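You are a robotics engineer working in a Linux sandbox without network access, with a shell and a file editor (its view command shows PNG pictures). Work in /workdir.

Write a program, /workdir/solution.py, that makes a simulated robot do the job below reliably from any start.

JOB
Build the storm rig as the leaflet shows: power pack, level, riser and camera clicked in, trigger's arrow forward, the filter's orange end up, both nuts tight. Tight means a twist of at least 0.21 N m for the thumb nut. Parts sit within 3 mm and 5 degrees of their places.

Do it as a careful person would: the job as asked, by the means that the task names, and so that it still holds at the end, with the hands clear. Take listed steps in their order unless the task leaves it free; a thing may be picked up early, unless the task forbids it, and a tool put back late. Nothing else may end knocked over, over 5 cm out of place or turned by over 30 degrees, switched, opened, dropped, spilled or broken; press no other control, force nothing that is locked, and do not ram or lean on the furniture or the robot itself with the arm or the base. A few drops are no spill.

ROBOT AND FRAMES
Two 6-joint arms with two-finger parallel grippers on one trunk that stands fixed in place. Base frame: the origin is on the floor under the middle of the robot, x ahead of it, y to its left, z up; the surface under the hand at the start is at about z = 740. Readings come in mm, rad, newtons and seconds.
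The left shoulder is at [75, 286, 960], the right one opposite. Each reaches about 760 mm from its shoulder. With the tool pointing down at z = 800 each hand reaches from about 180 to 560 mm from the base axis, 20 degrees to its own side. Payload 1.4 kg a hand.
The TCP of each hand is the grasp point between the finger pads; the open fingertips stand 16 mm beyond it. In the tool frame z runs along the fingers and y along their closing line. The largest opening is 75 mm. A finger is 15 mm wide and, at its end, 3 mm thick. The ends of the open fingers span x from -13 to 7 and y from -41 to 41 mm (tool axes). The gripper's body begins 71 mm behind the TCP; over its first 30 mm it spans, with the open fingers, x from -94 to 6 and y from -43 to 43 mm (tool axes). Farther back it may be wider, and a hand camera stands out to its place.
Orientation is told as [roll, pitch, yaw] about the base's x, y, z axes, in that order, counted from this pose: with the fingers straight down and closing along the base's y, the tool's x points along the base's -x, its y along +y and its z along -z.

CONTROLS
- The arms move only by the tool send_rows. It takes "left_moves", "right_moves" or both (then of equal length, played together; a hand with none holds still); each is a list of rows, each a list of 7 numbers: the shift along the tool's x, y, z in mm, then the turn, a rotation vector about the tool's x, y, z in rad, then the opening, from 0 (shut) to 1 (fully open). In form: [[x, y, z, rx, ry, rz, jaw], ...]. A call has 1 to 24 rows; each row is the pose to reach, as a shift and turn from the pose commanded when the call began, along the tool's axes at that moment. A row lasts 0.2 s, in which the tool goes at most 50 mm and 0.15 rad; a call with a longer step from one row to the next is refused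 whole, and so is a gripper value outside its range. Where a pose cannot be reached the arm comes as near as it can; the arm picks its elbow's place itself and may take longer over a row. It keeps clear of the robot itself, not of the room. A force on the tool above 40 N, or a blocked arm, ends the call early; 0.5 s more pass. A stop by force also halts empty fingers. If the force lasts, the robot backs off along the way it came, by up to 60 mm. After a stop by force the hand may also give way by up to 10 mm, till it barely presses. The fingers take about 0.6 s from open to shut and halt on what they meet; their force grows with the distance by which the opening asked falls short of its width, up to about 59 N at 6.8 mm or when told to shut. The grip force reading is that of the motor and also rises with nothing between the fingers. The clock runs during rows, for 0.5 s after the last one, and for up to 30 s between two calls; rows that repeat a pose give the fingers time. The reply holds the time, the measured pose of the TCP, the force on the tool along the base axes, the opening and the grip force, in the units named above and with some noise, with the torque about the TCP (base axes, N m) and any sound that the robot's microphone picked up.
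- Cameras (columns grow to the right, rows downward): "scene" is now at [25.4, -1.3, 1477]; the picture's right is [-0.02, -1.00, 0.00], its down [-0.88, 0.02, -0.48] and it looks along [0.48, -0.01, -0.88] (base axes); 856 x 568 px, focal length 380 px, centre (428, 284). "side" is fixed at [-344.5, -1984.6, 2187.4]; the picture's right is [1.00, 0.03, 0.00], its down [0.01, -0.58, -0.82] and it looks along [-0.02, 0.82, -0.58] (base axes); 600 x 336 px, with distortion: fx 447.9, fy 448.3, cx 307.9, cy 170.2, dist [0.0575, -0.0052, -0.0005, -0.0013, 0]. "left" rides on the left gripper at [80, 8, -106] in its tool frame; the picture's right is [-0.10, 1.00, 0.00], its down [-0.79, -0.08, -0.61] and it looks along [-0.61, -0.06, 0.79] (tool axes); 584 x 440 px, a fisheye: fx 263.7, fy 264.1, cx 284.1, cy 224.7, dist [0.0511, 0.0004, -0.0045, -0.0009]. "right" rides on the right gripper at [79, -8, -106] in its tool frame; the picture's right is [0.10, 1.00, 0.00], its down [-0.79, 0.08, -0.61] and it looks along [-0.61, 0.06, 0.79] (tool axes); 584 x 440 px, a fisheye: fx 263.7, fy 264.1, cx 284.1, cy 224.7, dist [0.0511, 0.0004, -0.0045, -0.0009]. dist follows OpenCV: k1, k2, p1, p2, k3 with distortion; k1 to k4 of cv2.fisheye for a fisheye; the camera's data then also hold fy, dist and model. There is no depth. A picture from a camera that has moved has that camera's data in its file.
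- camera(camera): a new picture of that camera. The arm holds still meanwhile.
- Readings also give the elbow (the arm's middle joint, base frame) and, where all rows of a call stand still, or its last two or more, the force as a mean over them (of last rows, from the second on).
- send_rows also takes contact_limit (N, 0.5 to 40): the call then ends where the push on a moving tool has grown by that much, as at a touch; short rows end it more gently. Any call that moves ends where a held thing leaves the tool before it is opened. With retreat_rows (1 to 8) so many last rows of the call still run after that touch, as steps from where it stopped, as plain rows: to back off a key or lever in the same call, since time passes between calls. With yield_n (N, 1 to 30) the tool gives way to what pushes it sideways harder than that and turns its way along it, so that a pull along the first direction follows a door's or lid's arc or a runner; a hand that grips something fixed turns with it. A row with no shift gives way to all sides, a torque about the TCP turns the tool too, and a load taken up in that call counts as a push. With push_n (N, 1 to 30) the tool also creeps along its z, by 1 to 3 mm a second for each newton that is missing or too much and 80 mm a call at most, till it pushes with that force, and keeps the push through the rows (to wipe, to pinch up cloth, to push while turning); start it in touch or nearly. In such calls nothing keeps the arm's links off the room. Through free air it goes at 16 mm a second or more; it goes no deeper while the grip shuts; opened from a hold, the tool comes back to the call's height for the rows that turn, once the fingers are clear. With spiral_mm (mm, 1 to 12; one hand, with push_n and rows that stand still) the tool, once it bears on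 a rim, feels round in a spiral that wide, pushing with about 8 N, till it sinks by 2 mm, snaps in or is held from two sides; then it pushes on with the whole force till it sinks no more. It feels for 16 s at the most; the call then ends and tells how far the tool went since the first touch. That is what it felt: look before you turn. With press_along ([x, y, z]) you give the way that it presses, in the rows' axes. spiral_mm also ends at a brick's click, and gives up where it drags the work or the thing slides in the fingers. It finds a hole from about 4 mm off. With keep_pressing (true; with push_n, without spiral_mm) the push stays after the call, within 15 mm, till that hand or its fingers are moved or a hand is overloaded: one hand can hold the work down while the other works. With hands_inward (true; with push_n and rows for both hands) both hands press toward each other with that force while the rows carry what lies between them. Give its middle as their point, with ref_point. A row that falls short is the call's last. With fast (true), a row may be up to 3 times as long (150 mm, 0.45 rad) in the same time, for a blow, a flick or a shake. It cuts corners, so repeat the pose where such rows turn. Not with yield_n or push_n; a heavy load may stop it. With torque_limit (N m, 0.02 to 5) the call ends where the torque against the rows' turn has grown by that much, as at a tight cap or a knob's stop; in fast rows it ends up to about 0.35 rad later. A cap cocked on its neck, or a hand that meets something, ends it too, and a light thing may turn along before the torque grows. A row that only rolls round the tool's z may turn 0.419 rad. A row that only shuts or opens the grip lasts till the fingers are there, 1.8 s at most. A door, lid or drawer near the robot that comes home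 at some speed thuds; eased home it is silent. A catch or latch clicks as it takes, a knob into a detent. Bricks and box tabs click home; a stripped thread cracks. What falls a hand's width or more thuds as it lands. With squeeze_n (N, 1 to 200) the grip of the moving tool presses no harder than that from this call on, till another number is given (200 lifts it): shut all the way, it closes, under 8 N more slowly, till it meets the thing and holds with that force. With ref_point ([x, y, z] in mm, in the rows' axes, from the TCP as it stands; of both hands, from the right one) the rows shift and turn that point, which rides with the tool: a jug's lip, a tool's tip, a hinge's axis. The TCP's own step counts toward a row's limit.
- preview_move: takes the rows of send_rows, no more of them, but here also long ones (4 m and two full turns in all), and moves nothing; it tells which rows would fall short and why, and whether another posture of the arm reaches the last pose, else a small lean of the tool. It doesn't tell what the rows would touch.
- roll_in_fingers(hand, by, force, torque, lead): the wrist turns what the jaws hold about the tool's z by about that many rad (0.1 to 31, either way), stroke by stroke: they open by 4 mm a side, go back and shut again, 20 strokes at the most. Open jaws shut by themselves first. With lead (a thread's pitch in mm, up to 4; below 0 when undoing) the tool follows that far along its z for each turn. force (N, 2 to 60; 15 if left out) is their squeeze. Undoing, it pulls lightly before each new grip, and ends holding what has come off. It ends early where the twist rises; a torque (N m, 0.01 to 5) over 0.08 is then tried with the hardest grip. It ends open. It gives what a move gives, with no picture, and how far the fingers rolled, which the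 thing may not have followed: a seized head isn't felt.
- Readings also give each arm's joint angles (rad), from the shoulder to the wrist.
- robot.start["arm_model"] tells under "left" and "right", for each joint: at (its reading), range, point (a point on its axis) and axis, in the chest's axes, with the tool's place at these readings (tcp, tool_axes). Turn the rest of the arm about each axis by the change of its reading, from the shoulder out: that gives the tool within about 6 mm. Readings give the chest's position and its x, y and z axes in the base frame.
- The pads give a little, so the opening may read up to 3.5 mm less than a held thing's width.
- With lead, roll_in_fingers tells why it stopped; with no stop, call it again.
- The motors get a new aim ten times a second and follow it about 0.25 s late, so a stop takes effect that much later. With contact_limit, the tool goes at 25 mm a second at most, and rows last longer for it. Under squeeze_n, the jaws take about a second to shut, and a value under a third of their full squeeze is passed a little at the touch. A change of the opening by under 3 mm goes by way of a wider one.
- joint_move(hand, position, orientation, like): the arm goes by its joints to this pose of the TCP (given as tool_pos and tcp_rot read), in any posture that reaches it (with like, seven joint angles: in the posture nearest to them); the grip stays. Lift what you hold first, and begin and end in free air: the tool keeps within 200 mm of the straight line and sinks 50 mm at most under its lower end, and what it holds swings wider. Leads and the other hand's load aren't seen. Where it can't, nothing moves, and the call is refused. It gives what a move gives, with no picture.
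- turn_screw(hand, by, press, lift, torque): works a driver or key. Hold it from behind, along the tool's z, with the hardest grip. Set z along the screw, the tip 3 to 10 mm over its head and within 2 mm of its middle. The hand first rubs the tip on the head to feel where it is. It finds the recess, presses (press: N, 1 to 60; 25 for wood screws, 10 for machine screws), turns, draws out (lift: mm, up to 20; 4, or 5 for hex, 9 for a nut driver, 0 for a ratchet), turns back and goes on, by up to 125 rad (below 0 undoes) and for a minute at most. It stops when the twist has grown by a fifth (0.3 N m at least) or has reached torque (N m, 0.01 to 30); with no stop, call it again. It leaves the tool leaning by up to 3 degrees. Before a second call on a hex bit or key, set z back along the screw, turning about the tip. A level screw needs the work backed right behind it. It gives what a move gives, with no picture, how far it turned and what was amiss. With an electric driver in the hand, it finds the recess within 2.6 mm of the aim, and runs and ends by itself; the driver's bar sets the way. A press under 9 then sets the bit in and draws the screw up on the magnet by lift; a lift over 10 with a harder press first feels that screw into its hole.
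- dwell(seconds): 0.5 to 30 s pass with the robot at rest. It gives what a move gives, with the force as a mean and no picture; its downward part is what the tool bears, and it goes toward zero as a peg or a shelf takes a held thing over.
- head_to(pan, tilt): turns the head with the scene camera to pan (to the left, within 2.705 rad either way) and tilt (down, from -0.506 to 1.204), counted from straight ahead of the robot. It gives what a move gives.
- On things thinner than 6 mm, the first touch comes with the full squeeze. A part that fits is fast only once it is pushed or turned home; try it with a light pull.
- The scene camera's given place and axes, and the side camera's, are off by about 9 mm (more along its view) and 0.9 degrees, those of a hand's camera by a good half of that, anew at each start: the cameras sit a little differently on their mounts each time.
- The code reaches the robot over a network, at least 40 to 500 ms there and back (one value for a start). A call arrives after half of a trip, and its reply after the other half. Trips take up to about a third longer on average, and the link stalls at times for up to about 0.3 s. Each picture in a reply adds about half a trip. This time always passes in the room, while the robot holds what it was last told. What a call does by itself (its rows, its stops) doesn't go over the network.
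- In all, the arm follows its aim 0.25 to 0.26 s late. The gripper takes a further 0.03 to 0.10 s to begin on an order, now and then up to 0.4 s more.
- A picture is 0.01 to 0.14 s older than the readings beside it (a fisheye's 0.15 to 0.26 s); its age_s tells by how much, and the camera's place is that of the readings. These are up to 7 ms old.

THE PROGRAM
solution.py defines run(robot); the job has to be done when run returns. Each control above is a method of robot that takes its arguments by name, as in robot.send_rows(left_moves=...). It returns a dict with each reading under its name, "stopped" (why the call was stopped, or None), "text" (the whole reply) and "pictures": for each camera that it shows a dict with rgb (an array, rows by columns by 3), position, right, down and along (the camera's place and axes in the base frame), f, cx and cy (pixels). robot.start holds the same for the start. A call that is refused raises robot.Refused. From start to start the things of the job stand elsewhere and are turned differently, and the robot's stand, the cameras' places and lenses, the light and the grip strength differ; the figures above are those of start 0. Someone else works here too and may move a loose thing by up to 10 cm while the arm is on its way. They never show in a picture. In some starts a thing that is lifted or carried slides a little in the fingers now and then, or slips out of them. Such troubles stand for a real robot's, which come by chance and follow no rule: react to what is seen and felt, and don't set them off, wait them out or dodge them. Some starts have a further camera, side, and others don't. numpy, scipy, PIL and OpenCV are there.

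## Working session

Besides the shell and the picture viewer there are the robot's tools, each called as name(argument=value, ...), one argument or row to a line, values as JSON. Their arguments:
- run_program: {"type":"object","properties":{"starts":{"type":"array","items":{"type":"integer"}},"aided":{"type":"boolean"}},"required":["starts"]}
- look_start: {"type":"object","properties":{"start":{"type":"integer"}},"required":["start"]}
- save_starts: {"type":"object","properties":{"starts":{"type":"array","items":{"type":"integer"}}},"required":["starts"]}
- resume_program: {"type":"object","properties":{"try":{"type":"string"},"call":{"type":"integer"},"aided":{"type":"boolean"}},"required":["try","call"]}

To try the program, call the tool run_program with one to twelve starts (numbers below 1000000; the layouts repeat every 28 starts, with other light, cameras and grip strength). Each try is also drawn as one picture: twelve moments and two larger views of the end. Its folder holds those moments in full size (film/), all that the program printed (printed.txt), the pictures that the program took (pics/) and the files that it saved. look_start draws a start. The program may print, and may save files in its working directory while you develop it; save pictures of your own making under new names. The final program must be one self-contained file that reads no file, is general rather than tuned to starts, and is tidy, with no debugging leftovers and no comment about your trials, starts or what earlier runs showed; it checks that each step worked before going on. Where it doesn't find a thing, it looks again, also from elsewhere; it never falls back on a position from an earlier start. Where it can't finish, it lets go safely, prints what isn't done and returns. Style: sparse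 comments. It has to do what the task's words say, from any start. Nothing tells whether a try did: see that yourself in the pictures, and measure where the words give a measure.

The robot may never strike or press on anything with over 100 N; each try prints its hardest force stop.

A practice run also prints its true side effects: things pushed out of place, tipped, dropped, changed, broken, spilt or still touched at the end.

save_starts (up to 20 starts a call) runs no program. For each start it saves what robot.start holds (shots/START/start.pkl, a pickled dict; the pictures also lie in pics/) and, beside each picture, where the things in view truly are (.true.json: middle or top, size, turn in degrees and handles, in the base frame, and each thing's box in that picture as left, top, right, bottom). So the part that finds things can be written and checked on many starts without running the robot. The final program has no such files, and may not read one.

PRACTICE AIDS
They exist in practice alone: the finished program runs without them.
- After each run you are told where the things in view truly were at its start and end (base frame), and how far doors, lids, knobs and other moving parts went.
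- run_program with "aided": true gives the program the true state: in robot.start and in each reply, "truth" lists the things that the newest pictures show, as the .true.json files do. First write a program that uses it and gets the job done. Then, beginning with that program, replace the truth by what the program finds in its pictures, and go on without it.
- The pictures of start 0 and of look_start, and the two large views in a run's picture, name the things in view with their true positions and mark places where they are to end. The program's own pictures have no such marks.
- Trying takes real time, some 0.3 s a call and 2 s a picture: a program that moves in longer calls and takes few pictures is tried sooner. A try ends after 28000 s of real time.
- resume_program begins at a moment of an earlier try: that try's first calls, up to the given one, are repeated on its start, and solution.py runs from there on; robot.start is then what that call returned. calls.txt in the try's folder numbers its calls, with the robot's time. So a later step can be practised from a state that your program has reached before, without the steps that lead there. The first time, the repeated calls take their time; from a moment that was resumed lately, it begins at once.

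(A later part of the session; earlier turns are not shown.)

```bash
cd /workdir && cat src/h_eyes.py
```

```text
# ---------------------------------------------------------------- seeing

Fit = namedtuple('Fit', 'M prior spread info merit')
# What gives a thing away: a colour, the heights at which it shows, and the width of that patch.
CUES = {PLATE: (YELLOW, [9], 200), ROOF: (SLATE, [3], 190), LEAFLET: (PAPER, [90, 130, 170], 250),
        RISER: (BLUE, [35], 50), NUT: (RED, [10], 28), LEVEL: (LIME, [18], 18), TRIGGER: (ORANGE, [20], 36),
        FILTER_STAND: (AMBER, [85, 95], 40), CAMERA: (BLACK, [35], 100), POST_STAND: (STEEL, [40, 70, 100, 130], 14),
        PACK: (BLACK, [22], 50), WEIGHT: (GREY, [10], 48), HOLDER: (GREY, [10, 25, 45, 65], 50)}
KIT = [*CUES, WEIGHT, NUT]
IN_STANDS = {FILTER_STAND: [(DARK_FILTER, pose((0, -20.5, 5)) @ spin(0, 0.03)), (TALL_FILTER, pose((0, 20.5, 5)) @ spin(0, 0.03))],
             POST_STAND: [(POST, pose((-35, 0, 5))), (POST, pose((35, 0, 5)))]}
MERITS = (0.62, 0.48)
UPRIGHT = np.array([0.15, 0.002, 0.002])
ADRIFT = np.array([4, 4, 4, 0.1, 0.1, 0.1])
BETWEEN_VIEWS = np.diag(np.square([1.2, 1.2, 1.2, 0.01, 0.01, 0.01]))


def on_table(shift, turn):
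    return np.r_[shift, shift, UPRIGHT, turn]


class Eyes:
    """Keeps track of the arms and of the things on the table."""

    def __init__(self, robot):
        self.robot, self.belief, self.rng = robot, Belief(), np.random.default_rng(0)
        self.arms = [Arm(self.belief, name) for name in ('left', 'right')]
        self.neck = Frame(self.belief, np.eye(4), np.zeros(6))
        self.head = Frame(self.belief, np.eye(4), [6, 6, 9, 0.012, 0.012, 0.012], self.neck)
        self.sounds, self.whites, self.table = [], {}, np.array([[200.0, -600], [750, 350]])
        self.take(robot.start)
        for arm in self.arms:
            arm.mount = inv(arm.told(arm.q)) @ told_pose(robot.start['pictures'][arm.name])
            arm.camera = Frame(self.belief, arm.mount, [4, 4, 7, 0.007, 0.007, 0.007], arm)
        self.things = [Thing(self.belief, kind) for kind in sorted(KIT, key=KIT.index)]
        self.plate = self.things[0]
        for stand in self.things[:]:
            for kind, local in IN_STANDS.get(stand.kind, ()):
                self.things.append(Thing(self.belief, kind))
                self.things[-1].reset(stand, local, [1.2, 0.8, 0.4, 0.02, 0.006, 0.015])
                self.things[-1].known, self.things[-1].rack = True, (stand, local)

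    def take(self, reply):
        for arm in self.arms:
            turn = Rotation.from_euler('xyz', reply[arm.name + '_tcp_rot']).as_matrix()
            arm.read(pose(reply[arm.name + '_tool_pos'], turn) @ TOOL_DOWN)
            arm.opening = reply[arm.name + '_grip_width']
        return self.listen(reply)

    def listen(self, reply):
        self.sounds += re.findall(r'\w+', str(reply.get('heard', '')))
        return reply

    def clicked(self):
        return [sound for sound in self.sounds if sound in ('snap', 'pop')][-1:] == ['snap']

    def present(self):
        return [t for t in self.things if all(u.known for u in self.things if t.rides_on(u))]

    def riders(self, thing):
        return [t for t in self.things if t.rides_on(thing) and t.known or t is thing]

    # -- pictures

    def picture(self, arm=None):
        name = arm.name if arm else 'scene'
        return self.view(self.listen(self.robot.camera(camera=name))['pictures'][name], arm)

    def view(self, picture, arm=None):
        if not arm:
            self.neck.local = told_pose(picture)
        view = View(picture, arm.camera if arm else self.head)
        for other in self.arms:
            links = UPPER_BALLS, FOREARM_BALLS, WRIST_BALLS, hand_balls(other.opening)
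            for T, balls in zip(other.kin.frames(other.q), links[:0 if other is arm else 2 if other.held else 4]):
                view.block(apply(T, balls[:, :3]), balls[:, 3] + 3)
        spots = grid(*(np.linspace(40, n - 40, 34) for n in view.size))
        ground = self.ground(view, spots)
        bare = view.shows(spots) & (ground > self.table[0]).all(1) & (ground < self.table[1]).all(1)
        bare &= first_hits(self.scene(view), view.rays(spots))[1] < 0
        self.whites[arm] = view.balance(spots[bare], self.whites.get(arm, 150.0))
        return view

    @staticmethod
    def ground(view, uv):
        eye, rays = view.camera.T[:3, 3], view.rays(uv) @ view.camera.T[:3, :3].T
        return eye[:2] + rays[:, :2] * (TABLE - eye[2]) / np.minimum(rays[:, 2:], -0.01)

    def scene(self, view, apart=()):
        to_camera = inv(view.camera.T)
        scene = [(t.shape, to_camera @ t.T) for t in self.present() if t not in apart] + [(SHELF, to_camera @ pose((7, 0, 0)))]
        for arm in self.arms:
            if arm.held or arm.camera is view.camera:
                hand = fingers(FINGER_ROOTS, arm.opening) + ([] if arm in apart else fingers(FINGER_TIPS, arm.opening))
                scene += [(shape, to_camera @ arm.T @ L) for shape, L in hand + [(GRIPPER_BODY, np.eye(4))]]
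        return scene

    def match(self, view, thing):
        riders = self.riders(thing)
        return Match(view, [(t.shape, inv(thing.T) @ t.T) for t in riders], self.scene(view, riders), thing.fallen)

    # -- following what is known

    def fit(self, match, M, spread, turns=None):
        """The best fit near M. `turns` are tried about the subject's z on top of its doubt."""
        size, J = match.size(M), match.pixel_rates(M)[1]
        loose = np.sqrt(np.diag(J @ spread @ J.T).max() + size ** 2 * np.diag(spread)[3:].max())
        starts = [(M, M)]
        if turns is not None or loose > 2:
            pace = np.clip(3.5 / size, 0.06, 0.2)
            count = int(min(2.5 * np.sqrt(spread[5, 5]), 0.5) / pace)
            found = sorted(match.search(M, spread, np.arange(-count, count + 1) * pace if turns is None else turns),
                           key=lambda item: -item[0])
            starts = []
            for score, N in found:
                if score > 0.7 * found[0][0] and all(gap(N, other)[1] > 0.5 for other, _ in starts):
                    starts.append((N, M if turns is None else pose(M[:3, 3], N[:3, :3])))
        fits = []
        for N, prior in starts[:4]:
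            reach = np.clip(min(2.5 * loose, size / 6), 3, 9)
            N, share, info = match.refine(N, prior, spread, np.geomspace(reach, 2, 3 + (reach > 5)))
            fits.append(Fit(N, prior, spread, info, share * np.sqrt(match.colours(N)[1])))
        return max(fits, key=lambda fit: fit.merit, default=Fit(M, M, spread, np.zeros((6, 6)), 0.0))

    def accept(self, view, frame, fit):
        after = np.linalg.inv(np.linalg.inv(fit.spread) + fit.info)
        self.belief.correct(self.belief.relation(frame, view.camera), fit.spread, untwist(inv(fit.prior) @ fit.M), after)

    def expected(self, view, frame):
        M = inv(view.camera.T) @ frame.T
        blur = norm(M[:3, 3]) / view.f[0]
        noise = np.r_[np.full(3, 0.1 + 0.25 * blur), np.full(3, 0.002 + 0.002 * blur)]
        return M, self.belief.spread(frame, view.camera) + np.diag(noise ** 2)

    def see_fingers(self, view, arm):
        match = Match(view, fingers(FINGER_TIPS, arm.opening), self.scene(view, [arm]))
        M, spread = self.expected(view, arm)
        fit = self.fit(match, M, spread)
        if fit.merit > 0.5:
            self.accept(view, arm, fit)

    def track(self, view, thing, learn=True, least=0.45):
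        """True if the thing shows where it is expected, False if it should but doesn't, None if it is out of sight."""
        match, (M, spread) = self.match(view, thing), self.expected(view, thing)
        in_sight = match.colours(M)[0]
        if in_sight < 0.15:
            return None
        fit = self.fit(match, M, spread)
        shift = untwist(inv(M) @ fit.M)
        surprise = shift @ np.linalg.solve(spread, shift)
        if fit.merit > least and surprise < (40 if fit.merit < 0.7 else 80):
            if learn:
                self.accept(view, thing, fit)
            return True
        return False if in_sight > (0.6 if fit.merit > 0.15 else 0.25) else None

    def middle(self, thing):
        return apply(thing.T, thing.shape.middle)

    def loose(self):
        return [t for t in self.things if t.known and t.parent is None]

    def look(self, arm, *subjects):
        """Follows what a hand's camera shows, the subjects each by itself. Gives the view and what was seen."""
        view, seen = self.picture(arm), {}
        away = {t: norm(self.middle(t) - view.camera.T[:3, 3]) for t in self.loose() if t.kind is not LEAFLET}
        if not arm.held:
            self.see_fingers(view, arm)
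        near = sorted((t for t in away if away[t] < 330 + 2 * t.shape.reach), key=lambda t: away[t] / t.shape.reach)
        racked = [t for t in self.things if t.parent in near and t.parent.kind in IN_STANDS]
        for thing in dict.fromkeys([*near, *racked, *subjects]):
            seen[thing] = self.track(view, thing)
        for thing in near:
            in_sight = self.match(view, thing).colours(inv(view.camera.T) @ thing.T)[0]
            missed = seen[thing] is False and any(seen.values())
            if not thing.fallen and (missed or not thing.examined and in_sight > 0.7 and away[thing] < 340):
                seen[thing] = self.examine(view, thing, seen[thing])
            if seen[thing]:
                thing.misses = 0
                if thing.kind.rests and len(thing.kind.twins) == 1 and thing.front < 1.5 and away[thing] < 340:
                    self.check_front(view, thing)
        return view, seen

    def check_front(self, view, thing):
        """Some parts look much the same from behind. Adds up the evidence, and turns the part about if need be."""
        match, (M, spread) = self.match(view, thing), self.expected(view, thing)
        ahead, about = (self.fit(match, P, spread + np.diag(on_table(2, 0.01) ** 2)) for P in (M, M @ spin(2, PI)))
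        thing.front += match.favour(ahead.M, about.M) + 4 * (ahead.merit - about.merit)
        if thing.front < -0.4:
            self.note('turned about', thing.kind.name, thing.front)
            thing.front *= -1
            thing.reset(None, thing.T @ spin(2, PI), ADRIFT / 2 if thing.fallen else on_table(3, 0.04))
            self.track(view, thing)

    def examine(self, view, thing, seen):
        """Makes sure which way round a thing stands, and looks for it near by if it has been moved."""
        if thing.examined and not thing.kind.grips:
            return None
        match, spot = self.match(view, thing), self.middle(thing)[:2]
        merit = self.fit(match, *self.expected(view, thing)).merit if seen else 0.0
        if not (seen and thing.kind.round):
            seen = self.find(view, thing, max(merit + 0.04, 0.55), [spot], 4) or seen
        if not seen:
            spots = [other for other in self.likely_spots(view, thing, 8) if norm(other - spot) < 160]
            seen = any(self.find(view, thing, least, spots) for least in MERITS)
        if not seen and norm(self.middle(thing) - view.camera.T[:3, 3]) < 340:
            thing.misses += 1
            if not thing.examined or thing.misses > 1 and thing is not self.plate:
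                thing.not_at.append(spot)
                thing.lose()
        thing.examined |= seen
        return seen

    # -- finding things

    def unexplained(self, view, apart=()):
        """A mask of the pixels that show the table's top or something on it that is not accounted for."""
        uv = grid(*(np.arange(1.5, n, 4) for n in view.size))
        rays = view.rays(uv)
        free = (first_hits(self.scene(view, apart), rays, -0.5)[1] < 0) & view.shows(uv)
        return cv2.resize(np.float32(free.reshape(len(np.unique(uv[:, 0])), -1).T), tuple(view.size)) > 0.9

    def likely_spots(self, view, thing, count):
        """Places on the table where the thing's telling colour shows and nothing known accounts for it."""
        colour, heights, width = CUES[thing.kind]
        xs, ys = (np.arange(a, b, 5.0) for a, b in zip(*self.table + ((-15,), (15,))))
        uv = view.pixel(grid(heights, xs, ys)[:, [1, 2, 0]] + TABLE * EZ)
        tones = view.sample(uv, view.tones)
        sign = np.max([likeness(tones, tone(np.multiply(colour[:3], shade))) for shade in (1, colour[3])], 0)
        sign *= np.clip(norm(tones - tone(np.ones(3))) / 0.15 - 0.5, 0, 1)
        free = view.sample(uv, np.float32(self.unexplained(view, self.riders(thing))))
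        if np.ptp(colour[:3]) < 0.05:
            ground = self.ground(view, uv)
            free *= ((ground > self.table[0] + 10) & (ground < self.table[1] - 10)).all(1)
        sign, free = (cv2.GaussianBlur(v.reshape(len(heights), len(xs), -1).mean(0), (0, 0), width / 16)
                      for v in (sign * free, free))
        sign /= 0.2 + 0.8 * free
        if view.camera is not self.head:
            sign *= np.hypot(xs[:, None] - view.camera.T[0, 3], ys - view.camera.T[1, 3]) < 420
        spots = []
        while len(spots) < count and sign.max() > 0.08:
            i, j = np.unravel_index(sign.argmax(), sign.shape)
            spots.append((xs[i], ys[j]))
            cv2.circle(sign, (int(j), int(i)), int(5 + width / 10), 0, -1)
        return spots

    def scan(self, view, match, T, doubt, alike):
        """The best fit about the pose T, turned any way unless it looks alike from all sides."""
        M, seen = inv(view.camera.T) @ T, adjoint(inv(T)) @ view.camera.jacobian()
        count = 1 if alike else int(2 * PI / np.clip(6 / match.size(M), 0.13, 0.26)) + 1
        spread = seen @ self.belief.P @ seen.T + np.diag(np.square(doubt))
        return self.weighed(match, self.fit(match, M, spread, np.arange(count) * 2 * PI / count))

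    @staticmethod
    def weighed(match, fit):
        in_sight = match.colours(fit.M)[0]
        return fit._replace(merit=fit.merit * (0.7 + 0.3 * in_sight) * (in_sight > 0.35))

    def overlaps(self, thing, T):
        others = {other: (other.T, 0) for other in self.present() if not other.rides_on(thing)}
        return np.mean(distances(others, apply(T, thing.shape.skin), 0) < -2.5) > 0.15

    def ruled_out(self, thing, T, merit):
        return merit < 0.7 and any(norm(apply(T, thing.shape.middle)[:2] - wrong) < 20 for wrong in thing.not_at)

    def find(self, view, thing, merit, spots=None, shift=None):
        """Looks for a thing that stands upright on the table."""
        match, shift, best = self.match(view, thing), shift or 4 + thing.shape.reach / 7, None
        for spot in self.likely_spots(view, thing, 5) if spots is None else spots:
            fit = self.scan(view, match, standing(*spot, 0) @ pose(-match.middle * (1, 1, 0)),
                            [shift, shift, 0.6, 0.006, 0.006, 0.15], thing.kind.round)
            if fit.merit > merit and not self.ruled_out(thing, view.camera.T @ fit.M, fit.merit):
                best, merit = fit, fit.merit
            if merit > 0.8:
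                break
        if best is None:
            return False
        thing.reset(None, levelled(view.camera.T @ best.M), on_table(40, 0.3))
        thing.known, thing.misses, thing.front = True, 0, 0.0
        M, spread = self.expected(view, thing)
        N, _, info = self.match(view, thing).refine(best.M, M, spread, (2,))
        self.accept(view, thing, Fit(N, M, spread, info, merit))
        return True

    def outline_table(self, view):
        """Finds the rectangle that takes in the most of the table's colour and the least of any other."""
        xs, ys = np.arange(120, 1050, 8.0), np.arange(-1000, 800, 8.0)
        uv = view.pixel(grid(xs, ys, [TABLE]))
        off = np.abs(view.sample(uv, cv2.blur(view.tones, (3, 3))) - tone(np.ones(3)))
        gain = ((off < (0.6, 0.2, 0.2)).all(1) - 0.5) * view.sample(uv, np.float32(self.unexplained(view)))
        gain, spans = gain.reshape(len(xs), -1), [slice(None), slice(None)]
        for axis in (1, 0, 1, 0):
            total = np.cumsum(gain[spans[0]].sum(0) + 0.1 if axis else gain[:, spans[1]].sum(1) + 0.1)
            last = (total - np.minimum.accumulate(total)).argmax()
            spans[axis] = slice(total[:last + 1].argmin(), last + 1)
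        if len(xs[spans[0]]) > 30 and len(ys[spans[1]]) > 60:
            self.table = np.array([xs[spans[0]][[0, -1]], ys[spans[1]][[0, -1]]]).T

    def find_missing(self, view, merits=MERITS):
        for merit in merits:
            for thing in self.things:
                if not (thing.known or thing.fallen) and self.find(view, thing, merit):
                    thing.examined = False
                    if thing.kind is LEAFLET and view.camera is self.head:
                        self.outline_table(view)

    def survey(self):
        """Checks every thing with the head camera and looks for those that are missing."""
        view = self.picture()
        if not self.plate.known:
            self.outline_table(view)
        for thing in self.loose():
            if thing.fallen or thing.examined and not thing.kind.grips:
                continue
            if self.track(view, thing, learn=False) is False and self.find(view, thing, MERITS[0]):
                thing.examined = False
        self.find_missing(view)
        return view

    # -- finding what has fallen

    def odd_spots(self, view, thing, count):
        """Points on the table or on things, where the picture shows the thing's colours instead of theirs."""
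        if thing.kind is POST:
            return self.strips(view, thing, count)
        xs, ys = (np.arange(1.0, n, 3) for n in view.size)
        uv, eye, scene = grid(xs, ys), view.camera.T[:3, 3], self.scene(view, [thing])
        depth, owner, colours, _ = first_hits(scene, view.rays(uv), up=view.camera.T[2, :3])
        rays = view.rays(uv) @ view.camera.T[:3, :3].T
        depth = np.minimum(depth, (TABLE - eye[2]) / np.minimum(rays[:, 2], -0.01))
        X, tones = eye + depth[:, None] * rays, view.sample(uv, view.tones).reshape(len(xs), -1, 3)
        due = tone(np.where(owner[:, None] < 0, 1.0, colours)).reshape(tones.shape)
        off = np.array([tones - np.roll(due, shift, (0, 1)) for shift in grid([-1, 0, 1], [-1, 0, 1])])
        off[..., 0] -= np.clip(off[..., 0], -0.7, 0)
        own = np.max([likeness(tones, tone(shade * colour[:3])) for colour in np.unique(thing.shape.colours, axis=0)
                      for shade in (1, colour[3])], 0)

        def amid(mask):
            return cv2.erode(np.uint8(mask.reshape(own.shape)), np.ones((3, 3)))
        fair = view.shows(uv) & ((X[:, :2] > self.table[0]) & (X[:, :2] < self.table[1])).all(1)
        fair &= owner < [shape for shape, _ in scene].index(SHELF)
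        busy = norm(view.sample(uv, cv2.morphologyEx(view.tones, cv2.MORPH_GRADIENT, np.ones((3, 3))))).reshape(own.shape)
        odd = np.maximum(norm(off).min(0), 1.4 * (busy - np.median(busy)) * amid(fair & (owner < 0)))
        sign = own * np.clip(odd / 0.4 - 0.5, 0, 1) * amid(fair)
        away = norm(X[:, :2] - self.middle(thing)[:2])
        blur = np.median(thing.shape.hi - thing.shape.lo) * view.f[0] / np.median(depth[np.argsort(away)[:50]]) / 9 + 0.5
        sign = cv2.GaussianBlur(sign, (0, 0), blur).ravel() / (1 + away / 200)
        spots = []
        while len(spots) < count and sign.max() > 0.06:
            i = sign.argmax()
            spots.append(X[i] + rays[i] / min(rays[i, 2], -0.4) * np.min(thing.shape.hi - thing.shape.lo) / 2 * (1, 1, 0))
            sign[norm(uv - uv[i]) < 8 * blur] = 0
        return spots

    def strips(self, view, thing, count):
        """Points on the table about which two edges run side by side, as along a lying post."""
        centre = np.r_[self.middle(thing)[:2], TABLE + 10]
        X = centre + grid(*[np.arange(-160, 161) * 2.5] * 2, [0])
        uv, flat = view.pixel(X), [t for t in self.loose() if t.shape.hi[2] < 45]
        fair = view.sample(uv, np.float32(self.unexplained(view, [thing, *flat])))
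        fair *= ((X[:, :2] > self.table[0] + 8) & (X[:, :2] < self.table[1] - 8)).all(1)
        top = np.float32(np.c_[view.sample(uv, view.tones)[:, 0], fair]).reshape(321, 321, 2)
        sign = np.zeros((321, 321), np.float32)
        for angle in range(0, 180, 3):
            turn = cv2.getRotationMatrix2D((160, 160), angle, 1)
            light, fair = cv2.split(cv2.warpAffine(top, turn, (321, 321)))
            edge = np.minimum(np.abs(np.gradient(light, axis=0)), 0.15) * cv2.erode(fair, np.ones((3, 1)))
            edge = cv2.dilate(cv2.blur(edge, (75, 1)), np.ones((3, 1)))
            both = np.minimum(np.roll(edge, 4, 0), np.roll(edge, -4, 0))
            sign = np.maximum(sign, cv2.warpAffine(both, cv2.invertAffineTransform(turn), (321, 321)))
        spots, sign = [], sign.ravel()
        while len(spots) < count and sign.max() > 0.03:
            spots.append(X[sign.argmax()])
            sign[norm(X - spots[-1]) < 45] = 0
        return spots

    def lying_poses(self, view, thing, spots):
        """The ways in which a fallen thing may lie at these spots or at its haunts: (merit, pose, rest), best first."""
        others, shift, found = self.scene(view, [thing]), 3 + thing.shape.reach / 6, []
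        for spot, rest in itertools.product(spots, thing.kind.rests):
            fit = self.scan(view, Match(view, [(thing.shape, rest)], others, True), pose(spot),
                            [shift, shift, 3, 0.04, 0.04, 0.15], thing.kind.round and abs(rest[2, 2]) > 0.99)
            found.append((fit.merit, view.camera.T @ fit.M @ rest, rest))
        for T in thing.haunts:
            match = self.match(view, thing)
            fit = self.weighed(match, self.fit(match, inv(view.camera.T) @ T, np.diag(ADRIFT ** 2)))
            found.append((fit.merit, view.camera.T @ fit.M, None))
        found = [(merit, T, rest) for merit, T, rest in found
                 if not (self.ruled_out(thing, T, merit) or self.overlaps(thing, T))]
        return sorted(found, key=lambda item: -item[0])

    def agree(self, sights, T, root):
        """Fits one pose to several pictures, each given as a match and the inverse of its camera's pose."""
        spread = root @ root.T
        for match, C in sights:
            fit = self.fit(match, C @ T, spread + BETWEEN_VIEWS)
            if fit.merit > 0.35:
                T, spread = inv(C) @ fit.M, np.linalg.inv(np.linalg.inv(fit.spread) + fit.info)
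        fits = [self.fit(match, C @ T, BETWEEN_VIEWS) for match, C in sights]
        weights = [match.colours(fit.M)[0] + 0.05 for (match, _), fit in zip(sights, fits)]
        return np.average([fit.merit for fit in fits], weights=weights) * min(1, 0.6 + 0.3 * sum(weights)), T

    def decide(self, thing, sights, guesses):
        """Takes the guess at a fallen thing's pose that suits all the pictures best. False if none does."""
        options = []
        for _, T, rest in guesses:
            merit, T = self.agree(sights, T, np.diag(ADRIFT))
            sunk = max(TABLE - apply(T, thing.shape.skin)[:, 2].min(), 0)
            options.append((merit - 0.05 - 0.015 * max(sunk - 2, 0), raised(T, sunk), np.diag(ADRIFT / 2), False))
            if rest is not None:
                z = min((TABLE, self.plate.T[2, 3] + 9), key=lambda z: abs((T @ inv(rest))[2, 3] - z))
                root = adjoint(inv(rest)) * on_table(3, 0.08)
                merit, T = self.agree(sights, levelled(T @ inv(rest), z) @ rest, root)
                options.append((merit, levelled(T @ inv(rest), z) @ rest, root, z == TABLE and rest[2, 2] > 0.99))
        merit, T, root, upright = max(options, key=lambda option: option[0], default=(0, None, None, None))
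        self.note('decide', thing.kind.name, [(round(o[0], 2), round(np.degrees(lean_of(o[1])))) for o in options])
        if merit > 0.42:
            thing.reset(None, T, root)
            thing.known, thing.examined, thing.fallen = True, True, not upright
        return thing.known
```

```bash
cd /workdir && cat src/i_hands.py src/f_belief.py src/e_arm.py
```

```text
# ---------------------------------------------------------------- moving

PARKED = np.array([-1.5, -0.1, 1.8, 1.3, 1.57, 0])
ROW_MM, ROW_RAD, ROWS = 44.0, 0.13, 24


def paced(start, poses, limits):
    """Picks rows from closely spaced poses, so that the hand starts and stops gently and keeps to the limits."""
    shift, turn = gap(np.vstack([start[None], poses[:-1]]), poses)
    steps = np.maximum(shift, turn * ROW_MM / ROW_RAD)
    gone = np.cumsum(steps)
    limits = np.minimum(limits, np.sqrt(36 + 18 * np.minimum(gone, gone[-1] - gone)))
    rows, spent = [], 0.0
    for i, cost in enumerate(steps / limits):
        if spent + cost > 1 and i:
            rows.append(poses[i - 1])
            spent = 0.0
        spent += cost
    return np.array(rows + [poses[-1]])


class Hands(Eyes):
    def other(self, arm):
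        return self.arms[arm is self.arms[0]]

    def layout(self, base=None):
        """The things that no hand holds, with their doubt against `base` or the plate."""
        free = [t for t in self.present() if not any(t.rides_on(arm) for arm in self.arms)]
        return {t: (t.T, min(t.doubt(base or self.plate), 20)) for t in free}

    def obstacles(self, arm, base=None):
        other = self.other(arm)
        return {**self.layout(base), **body(other, other.q, other.opening), **({other.held: (other.held.T, 3)} if other.held else {})}

    def command(self, name, **arguments):
        try:
            return self.take(getattr(self.robot, name)(**arguments))
        except self.robot.Refused as refusal:
            raise Setback(f'a move was refused: {refusal}')

    def play(self, arm, rows, **options):
        """Sends rows: poses in the tool's axes."""
        arm.aim = arm.aim @ rows[-1]
        rows = [[*row.tolist(), float(arm.jaw / FULL_OPENING)] for row in untwist(np.asarray(rows))]
        reply = self.command('send_rows', **{arm.name + '_moves': rows}, **options)
        if arm.held and not arm.holds():
            part, arm.held, arm.jaw = arm.held, None, FULL_OPENING
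            part.lose(fallen=True)
            part.not_at.clear()
            arm.bear(0)
            raise Setback(f'the {part.kind.name} slipped out of the fingers')
        return reply

    def follow(self, arm, q, limits=ROW_MM, **options):
        """Runs along closely spaced joint readings. Gives the reply of a call that was stopped, else None."""
        poses = paced(arm.told(arm.q), arm.told(q), limits)
        poses = np.vstack([poses, poses[[-1, -1]]])
        for part in np.array_split(poses, -(-len(poses) // ROWS)):
            reply = self.play(arm, inv(arm.told(arm.q)) @ part, **options)
            if reply['stopped']:
                return reply
            shift, turn = gap(arm.told(arm.q), part[-1])
            if shift > 25 or turn > 0.15:
                raise Setback(f'the {arm.name} arm fell short of its way')
        return None

    def straight(self, arm, T, speed=ROW_MM, **options):
        shift, turn = gap(arm.T, T)
        q = arm.kin.joints(line(arm.T, T, int(max(shift, 300 * turn)) + 1))
        if joint_room(q[-1]) < -0.01:
            raise Setback(f'the {arm.name} arm cannot reach there')
        return self.follow(arm, q, speed, **options)

    def reach(self, arm, T, within=0.6, speed=ROW_MM, **options):
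        """Goes straight to T and takes up what the soft joints leave."""
        for _ in range(3):
            shift, turn = gap(arm.T, T)
            if max(shift, 120 * turn) < within:
                break
            if self.straight(arm, T, speed, **options) and gap(arm.T, T)[0] > 3:
                raise Setback(f'the {arm.name} hand met something on its way')

    def travel(self, arm, q):
        """Goes to joint readings: an empty hand high over anything that may have been moved, a load low."""
        if joint_room(q) < -0.03:
            raise NoWay(f'the {arm.name} arm cannot reach there')
        things = self.layout()
        load = apply(inv(arm.T) @ arm.held.T, arm.held.shape.skin) if arm.held else ()
        for floor in [TABLE + 6] if arm.held else [TABLE + 95, TABLE]:
            found = route(arm, q, max(arm.opening, arm.jaw), self.obstacles(arm), load, floor,
                          lambda X: fall_risk(X, things, self.table), self.rng)
            if found:
                if self.follow(arm, found[0], np.clip(1.1 * found[1], 10, ROW_MM)):
                    raise Setback(f'the {arm.name} arm was stopped on its way')
                return
        raise NoWay(f'there is no free way for the {arm.name} arm')

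    def park(self, arm):
        if np.abs(arm.q - PARKED).max() > 0.1:
            self.travel(arm, PARKED)

    def go(self, arm, T):
        if not self.other(arm).held:
            self.park(self.other(arm))
        self.travel(arm, arm.kin.joints(T))

    def set_jaw(self, arm, opening, **options):
        arm.jaw = opening
        return self.play(arm, [np.eye(4)], **options)

    def swing_clear(self):
        """Lifts both hands over anything that may stand on the table and swings them aside."""
        for arm in self.arms:
            high = np.clip(arm.q - (0, 0.22, 0, 0, 0, 0), *(LIMITS + (0.05, -0.05)).T)
            q = np.vstack([joint_line(arm, arm.q, high, 4.0)[1:], joint_line(arm, high, PARKED, 4.0)[1:]])
            if self.follow(arm, q):
                raise Setback(f'the {arm.name} arm met something on its way')

    def viewpoints(self, arm, point, near, far, layout, count=160):
        """Joint readings at which the hand's camera has a free view of a point."""
        heading = np.arctan2(point[1] + 300 * arm.side, point[0] - 60)
        yaw, tilt, across, up, distance = self.rng.uniform([-1.1, -0.15, -0.4, 0.15, near],
                                                           [1.1, 0.75, 0.4, 0.5, far], (count, 5)).T
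        cameras = spin(2, heading + yaw) @ spin(1, -tilt) @ TOOL_DOWN @ arm.camera.local
        rays = (cameras[:, :3, :3] @ unit(np.c_[across, -up, np.ones(count)])[..., None])[..., 0]
        cameras[:, :3, 3] = point - distance[:, None] * rays
        q = arm.kin.joints(cameras @ inv(arm.camera.local))
        sight = point + np.linspace(0.12, 0.8, 30)[:, None] * (cameras[:, None, :3, 3] - point)
        screens = {thing: (T, 0) for thing, (T, _) in layout.items() if thing is not self.other(arm).held}
        hidden = (distances(screens | {Ghost(SHELF, 0): (np.eye(4), 12)}, sight, 0) < 5).any(1)
        things, table, own = clearance(arm, q, FULL_OPENING, layout)
        free = (joint_room(q) > 0.15) & (things > 22) & (table > 45) & (own > 10)
        return q[free & ~hidden] if (free & ~hidden).any() else q[free]


# ---------------------------------------------------------------- what the robot believes

class Belief:
    """A Kalman filter over the small errors of every frame: arms, cameras and things."""

    def __init__(self):
        self.frames, self.P = [], np.zeros((0, 0))

    def add(self, frame, spread):
        first = len(self.P)
        self.frames.append(frame)
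        self.P = block_diag(self.P, np.diag(np.square(spread)))
        return np.arange(first, len(self.P))

    def relation(self, frame, base=None):
        """How the errors move `frame` against `base`, along the frame's own axes."""
        return adjoint(inv(frame.T)) @ (frame.jacobian() - (base.jacobian() if base else 0))

    def spread(self, frame, base=None):
        H = self.relation(frame, base)
        return H @ self.P @ H.T

    def correct(self, H, prior, shift, posterior):
        """Takes in that the quantity H, expected within `prior`, lies at `shift`, within `posterior`."""
        gain = self.P @ H.T @ np.linalg.inv(prior)
        self.P -= gain @ (prior - posterior) @ gain.T
        self.P = (self.P + self.P.T) / 2
        change = gain @ shift
        for frame in self.frames:
            frame.nudge(change[frame.slot])

    def measure(self, H, miss, noise):
        S, N = H @ self.P @ H.T, np.diag(np.square(noise))
        self.correct(H, S + N, miss, 0 * N)

    def loosen(self, slot, spread, keep=1.0):
        """`spread` holds standard deviations, or a matrix with one column for each source of doubt."""
        keep, root = np.broadcast_to(keep, len(slot)), np.diag(spread) if np.ndim(spread) == 1 else spread
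        self.P[slot] *= keep[:, None]
        self.P[:, slot] *= keep
        self.P[np.ix_(slot, slot)] += root @ root.T


class Frame:
    """A pose on a parent frame, or in the room."""

    def __init__(self, belief, local, spread, parent=None):
        self.belief, self.local, self.parent = belief, local, parent
        self.slot = belief.add(self, spread)

    @property
    def T(self):
        return self.parent.T @ self.local if self.parent else self.local

    def jacobian(self):
        J = self.parent.jacobian() if self.parent else np.zeros((6, len(self.belief.P)))
        J[:, self.slot] += adjoint(self.T)
        return J

    def nudge(self, change):
        self.local = self.local @ twist(change)

    def reset(self, parent, local, spread):
        self.parent, self.local = parent, local
        self.belief.loosen(self.slot, spread, keep=0)

    def rides_on(self, other):
        return self is other or isinstance(self.parent, Frame) and self.parent.rides_on(other) or self.parent is other


class Thing(Frame):
    def __init__(self, belief, kind):
        super().__init__(belief, np.eye(4), np.zeros(6))
        self.kind, self.shape = kind, kind.shape
        self.known = self.examined = self.fallen = False
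        self.misses, self.front, self.not_at, self.haunts, self.setbacks = 0, 0.0, [], [], Counter()

    def lose(self, fallen=False):
        self.reset(None, self.T, np.zeros(6))
        self.known, self.misses, self.front = False, 0, 0.0
        self.fallen |= fallen

    def question(self):
        """Has it looked for anew, also where it was thought to lie."""
        self.haunts = [self.T]
        self.lose(fallen=True)

    def shows_poorly(self):
        return self.fallen and self.setbacks.total() > 2

    def doubt(self, base):
        """By how much its outside may lie off against another frame, in mm."""
        v = np.diag(self.belief.spread(self, base))
        return 1.5 * np.sqrt(v[:2].max() + (0 if self.kind.round else v[5] * self.shape.hi[:2].max() ** 2))


class Arm:
    def __init__(self, belief, name):
        self.belief, self.name, self.side = belief, name, 1 if name == 'right' else -1
        self.kin = Kinematics(self.side, Kinematics.MEAN)
        self.slot = belief.add(self, Kinematics.SPREAD)
        self.q, self.opening, self.jaw = np.zeros(6), FULL_OPENING, FULL_OPENING
        self.held = self.grip = self.camera = None
        self.aim, self.failures, self.sure = np.eye(4), 0, True
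        self.nudge(0)
        self.grasp = Frame(belief, np.eye(4), np.zeros(6), self)

    def nudge(self, change):
        self.kin = Kinematics(self.side, self.kin.values + change)
        self.T, self.rates = self.kin.frames(self.q)[3], None

    def jacobian(self):
        if self.rates is None:
            others = Kinematics(self.side, self.kin.values + 1e-5 * np.eye(len(self.slot)))
            self.rates = untwist(others.frames(self.q)[3] @ inv(self.T)).T / 1e-5
        J = np.zeros((6, len(self.belief.P)))
        J[:, self.slot] = self.rates
        return J

    def forget(self, part, keep, spread):
        change = np.zeros(len(self.slot))
        change[part] = self.kin.values[part] * (keep - 1)
        self.belief.loosen(self.slot[part], spread, keep)
        self.nudge(change)

    def read(self, told):
        """Takes a new reading of the tool's pose. The play in a joint changes as the joint turns."""
        q = joint_angles(self.side, told)
        keep, self.q = np.exp(-np.abs(q - self.q) / 0.03), q
        self.forget(Kinematics.SLACK, keep, Kinematics.SPREAD[Kinematics.SLACK] * np.sqrt(1 - keep ** 2))

    def bear(self, mass):
        self.forget(Kinematics.LOAD, 0.0, 0.015 * mass * (Kinematics.SPREAD[Kinematics.SAG] > 0))

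    def holds(self):
        width = self.grip.width
        return max(width - (4.5 if self.grip.fine else 7), 0.35) < self.opening < width + (2.5 if self.grip.fine else 8)

    def told(self, q):
        return link_frames(self.side, q)[3]


# ---------------------------------------------------------------- arm model

LIMITS = np.array([[-2.583, 3.019], [-1.536, 2.059], [0.45, 3.054], [-1.536, 1.536], [0.15, 2.99], [-2.059, 2.059]])
UPPER_ARM, FOREARM, ELBOW_BEND, WRIST = 264.0, np.hypot(60, 245), np.arctan2(60, 245), 74.0
FLANGE = pose((44, 0, 166.4))
TOOL_DOWN = pose(R=np.diag([-1.0, 1, -1]))
FULL_OPENING = 75.0
# Sections of a finger: z, back x, front x, thickness.
FINGER = np.array([(16, -5.3, 4.5, 2.9), (2, -17.8, 4.7, 5.2), (-14, -28.2, 5.6, 7.8), (-34, -41.1, 5.0, 16.9),
                   (-52, -57.1, 5.4, 23.9), (-62, -95, 7, 25), (-76, -95, 7, 25)])


def link_frames(side, q):
    """Frames of the upper arm, forearm, wrist and tool for joint angles (..., 6)."""
    q = np.moveaxis(q, -1, 0)
    upper = pose((60, -300 * side, 960)) @ spin(2, side * q[0]) @ pose((20, 0, 0)) @ spin(1, q[1])
    fore = upper @ pose((0, 0, UPPER_ARM)) @ spin(1, q[2])
    wrist = fore @ pose((-60, 0, 245)) @ spin(1, q[3]) @ pose((0, 0, WRIST))
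    tool = wrist @ spin(0, side * q[4]) @ spin(1, q[5]) @ spin(0, -side * PI / 2) @ FLANGE
    return upper, fore, wrist, tool


def joint_angles(side, T):
    hand = T @ inv(FLANGE) @ spin(0, side * PI / 2)
    x, y, z = np.moveaxis(hand[..., :3, 3] - (60, -300 * side, 960), -1, 0)
    heading = np.arctan2(y, x)
    M = spin(2, -heading) @ hand
    pitch = np.arctan2(side * M[..., 0, 1], side * M[..., 2, 1]) % (2 * PI)
    r, z = np.hypot(x, y) - 20 - WRIST * np.sin(pitch), z - WRIST * np.cos(pitch)
    elbow = np.arccos(np.clip((r * r + z * z - UPPER_ARM ** 2 - FOREARM ** 2) / (2 * UPPER_ARM * FOREARM), -1, 1))
    shoulder = np.arctan2(r, z) - np.arctan2(FOREARM * np.sin(elbow), UPPER_ARM + FOREARM * np.cos(elbow))
    return np.stack([side * heading, shoulder, elbow + ELBOW_BEND, pitch - shoulder - elbow - ELBOW_BEND,
                     np.arccos(np.clip(M[..., 1, 1], -1, 1)), np.arctan2(side * M[..., 1, 0], -side * M[..., 1, 2])], -1)


def joint_room(q):
    return np.minimum(q - LIMITS[:, 0], LIMITS[:, 1] - q).min(-1)


def levers(q):
    """How far the hand's weight acts from each joint, in units of 300 mm."""
    pitch = q[..., 1:4].sum(-1)
    wrist = (WRIST + 76 * np.sin(q[..., 4])) * np.sin(pitch)
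    elbow = wrist + FOREARM * np.sin(q[..., 1] + q[..., 2] - ELBOW_BEND)
    roll = -76 * np.cos(q[..., 4]) * np.cos(pitch)
    return np.stack([0 * roll, elbow + UPPER_ARM * np.sin(q[..., 1]), elbow, wrist, roll, 0 * roll], -1) / 300


class Kinematics:
    """The true pose of a tool for its joint readings."""
    OFFSET, SAG, BASE, TIP, SLACK, LOAD = (slice(k, k + 6) for k in range(0, 36, 6))
    MEAN = np.r_[np.zeros(6), 0, 0, 0.02, 0.03, 0.01, 0, np.zeros(6), 2.4, 0, -2.9, np.zeros(15)]
    SPREAD = np.r_[0.01, 0.01, 0.015, 0.035, 0.03, 0.04, 0, 0.01, 0.01, 0.015, 0.02, 0,
                   9, 4, 4, 0.008, 0.008, 0.003, 2, 1.5, 2, 0.005, 0.005, 0.005, np.full(6, 0.002), np.zeros(6)]

    def __init__(self, side, values):
        self.side, self.values = side, values
        root = pose((60, -300 * side, 960))
        self.base, self.tip = root @ twist(values[..., self.BASE]) @ inv(root), twist(values[..., self.TIP])

    def bend(self, q):
        v = self.values
        return v[..., self.OFFSET] + v[..., self.SLACK] + (v[..., self.SAG] + v[..., self.LOAD]) * levers(q)

    def frames(self, q):
        *links, tool = (self.base @ T for T in link_frames(self.side, q + self.bend(q)))
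        return *links, tool @ self.tip

    def joints(self, T):
        true = joint_angles(self.side, inv(self.base) @ T @ inv(self.tip))
        return true - self.bend(true - self.bend(true - self.bend(true)))


def finger_shape(side, sections):
    rings = [[(b, 0, z), (f, 0, z), (f, side * t, z), (b, side * 0.6 * t, z)][::side] for z, b, f, t in sections]
    return Shape([prism(BLACK, low, high) for high, low in zip(rings, rings[1:])])


FINGER_TIPS = {side: finger_shape(side, FINGER[:5]) for side in (-1, 1)}
FINGER_ROOTS = {side: finger_shape(side, np.array([(-49, -58, 8, 25), (-76, -95, 10, 28)])) for side in (-1, 1)}
GRIPPER_BODY = Shape([box(BLACK, (-95, 10), 92, (-125, -62))], 20)


def fingers(shapes, opening):
    return [(shape, pose((0, side * opening / 2, 0))) for side, shape in shapes.items()]


def finger_balls():
    balls = []
    for z in (14.5, 9, 2, -6, -15, -26, -39, -53, -68):
        back, front, thick = (np.interp(-z, -FINGER[:, 0], FINGER[:, k]) for k in (1, 2, 3))
        r, back = thick / 2, back - 3
        balls += [(x, r, z, r) for x in np.linspace(back + r, front + 1 - r, int((front - back) / (7 + r)) + 2)]
    return np.array(balls)


FINGER_BALLS = finger_balls()
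# Balls (x, y, z, radius) that fill each link, in the link's frame.
HAND_BALLS = np.array([(x, y, -82, 16) for x in (-80, -55, -30, -7) for y in (-31, 0, 31)]
                      + [(-44, 0, z, 33) for z in (-105, -135, -166)]
                      + [(-82, 0, -108, 18), (5, 0, -120, 16), (30, 0, -120, 16), (55, 0, -120, 18), (88, 0, -118, 26)])
WRIST_BALLS = np.array([(-72, 0, 0, 42), (-35, 0, -25, 35), (0, 0, -74, 45)])
FOREARM_BALLS = np.array([(0, 0, 0, 55), (-50, 0, 10, 58), (-50, 0, 55, 55), (-55, 0, 100, 50), (-60, 0, 145, 46),
                          (-60, 0, 190, 44)])
UPPER_BALLS = np.array([(0, 0, z, 45) for z in range(-90, 220, 50)])


def hand_balls(opening):
    finger = FINGER_BALLS + (0, opening / 2, 0, 0)
    return np.vstack([finger, finger * (1, -1, 1, 1), HAND_BALLS])


def segment_distance(X, a, b):
    """From points (n, m, 3) to the segments from a to b, each (3) or (n, 3)."""
    a, d = np.asarray(a, float)[..., None, :], (np.asarray(b, float) - a)[..., None, :]
    s = np.clip(((X - a) * d).sum(-1) / (d * d).sum(-1), 0, 1)
    return norm(X - a - s[..., None] * d)
```

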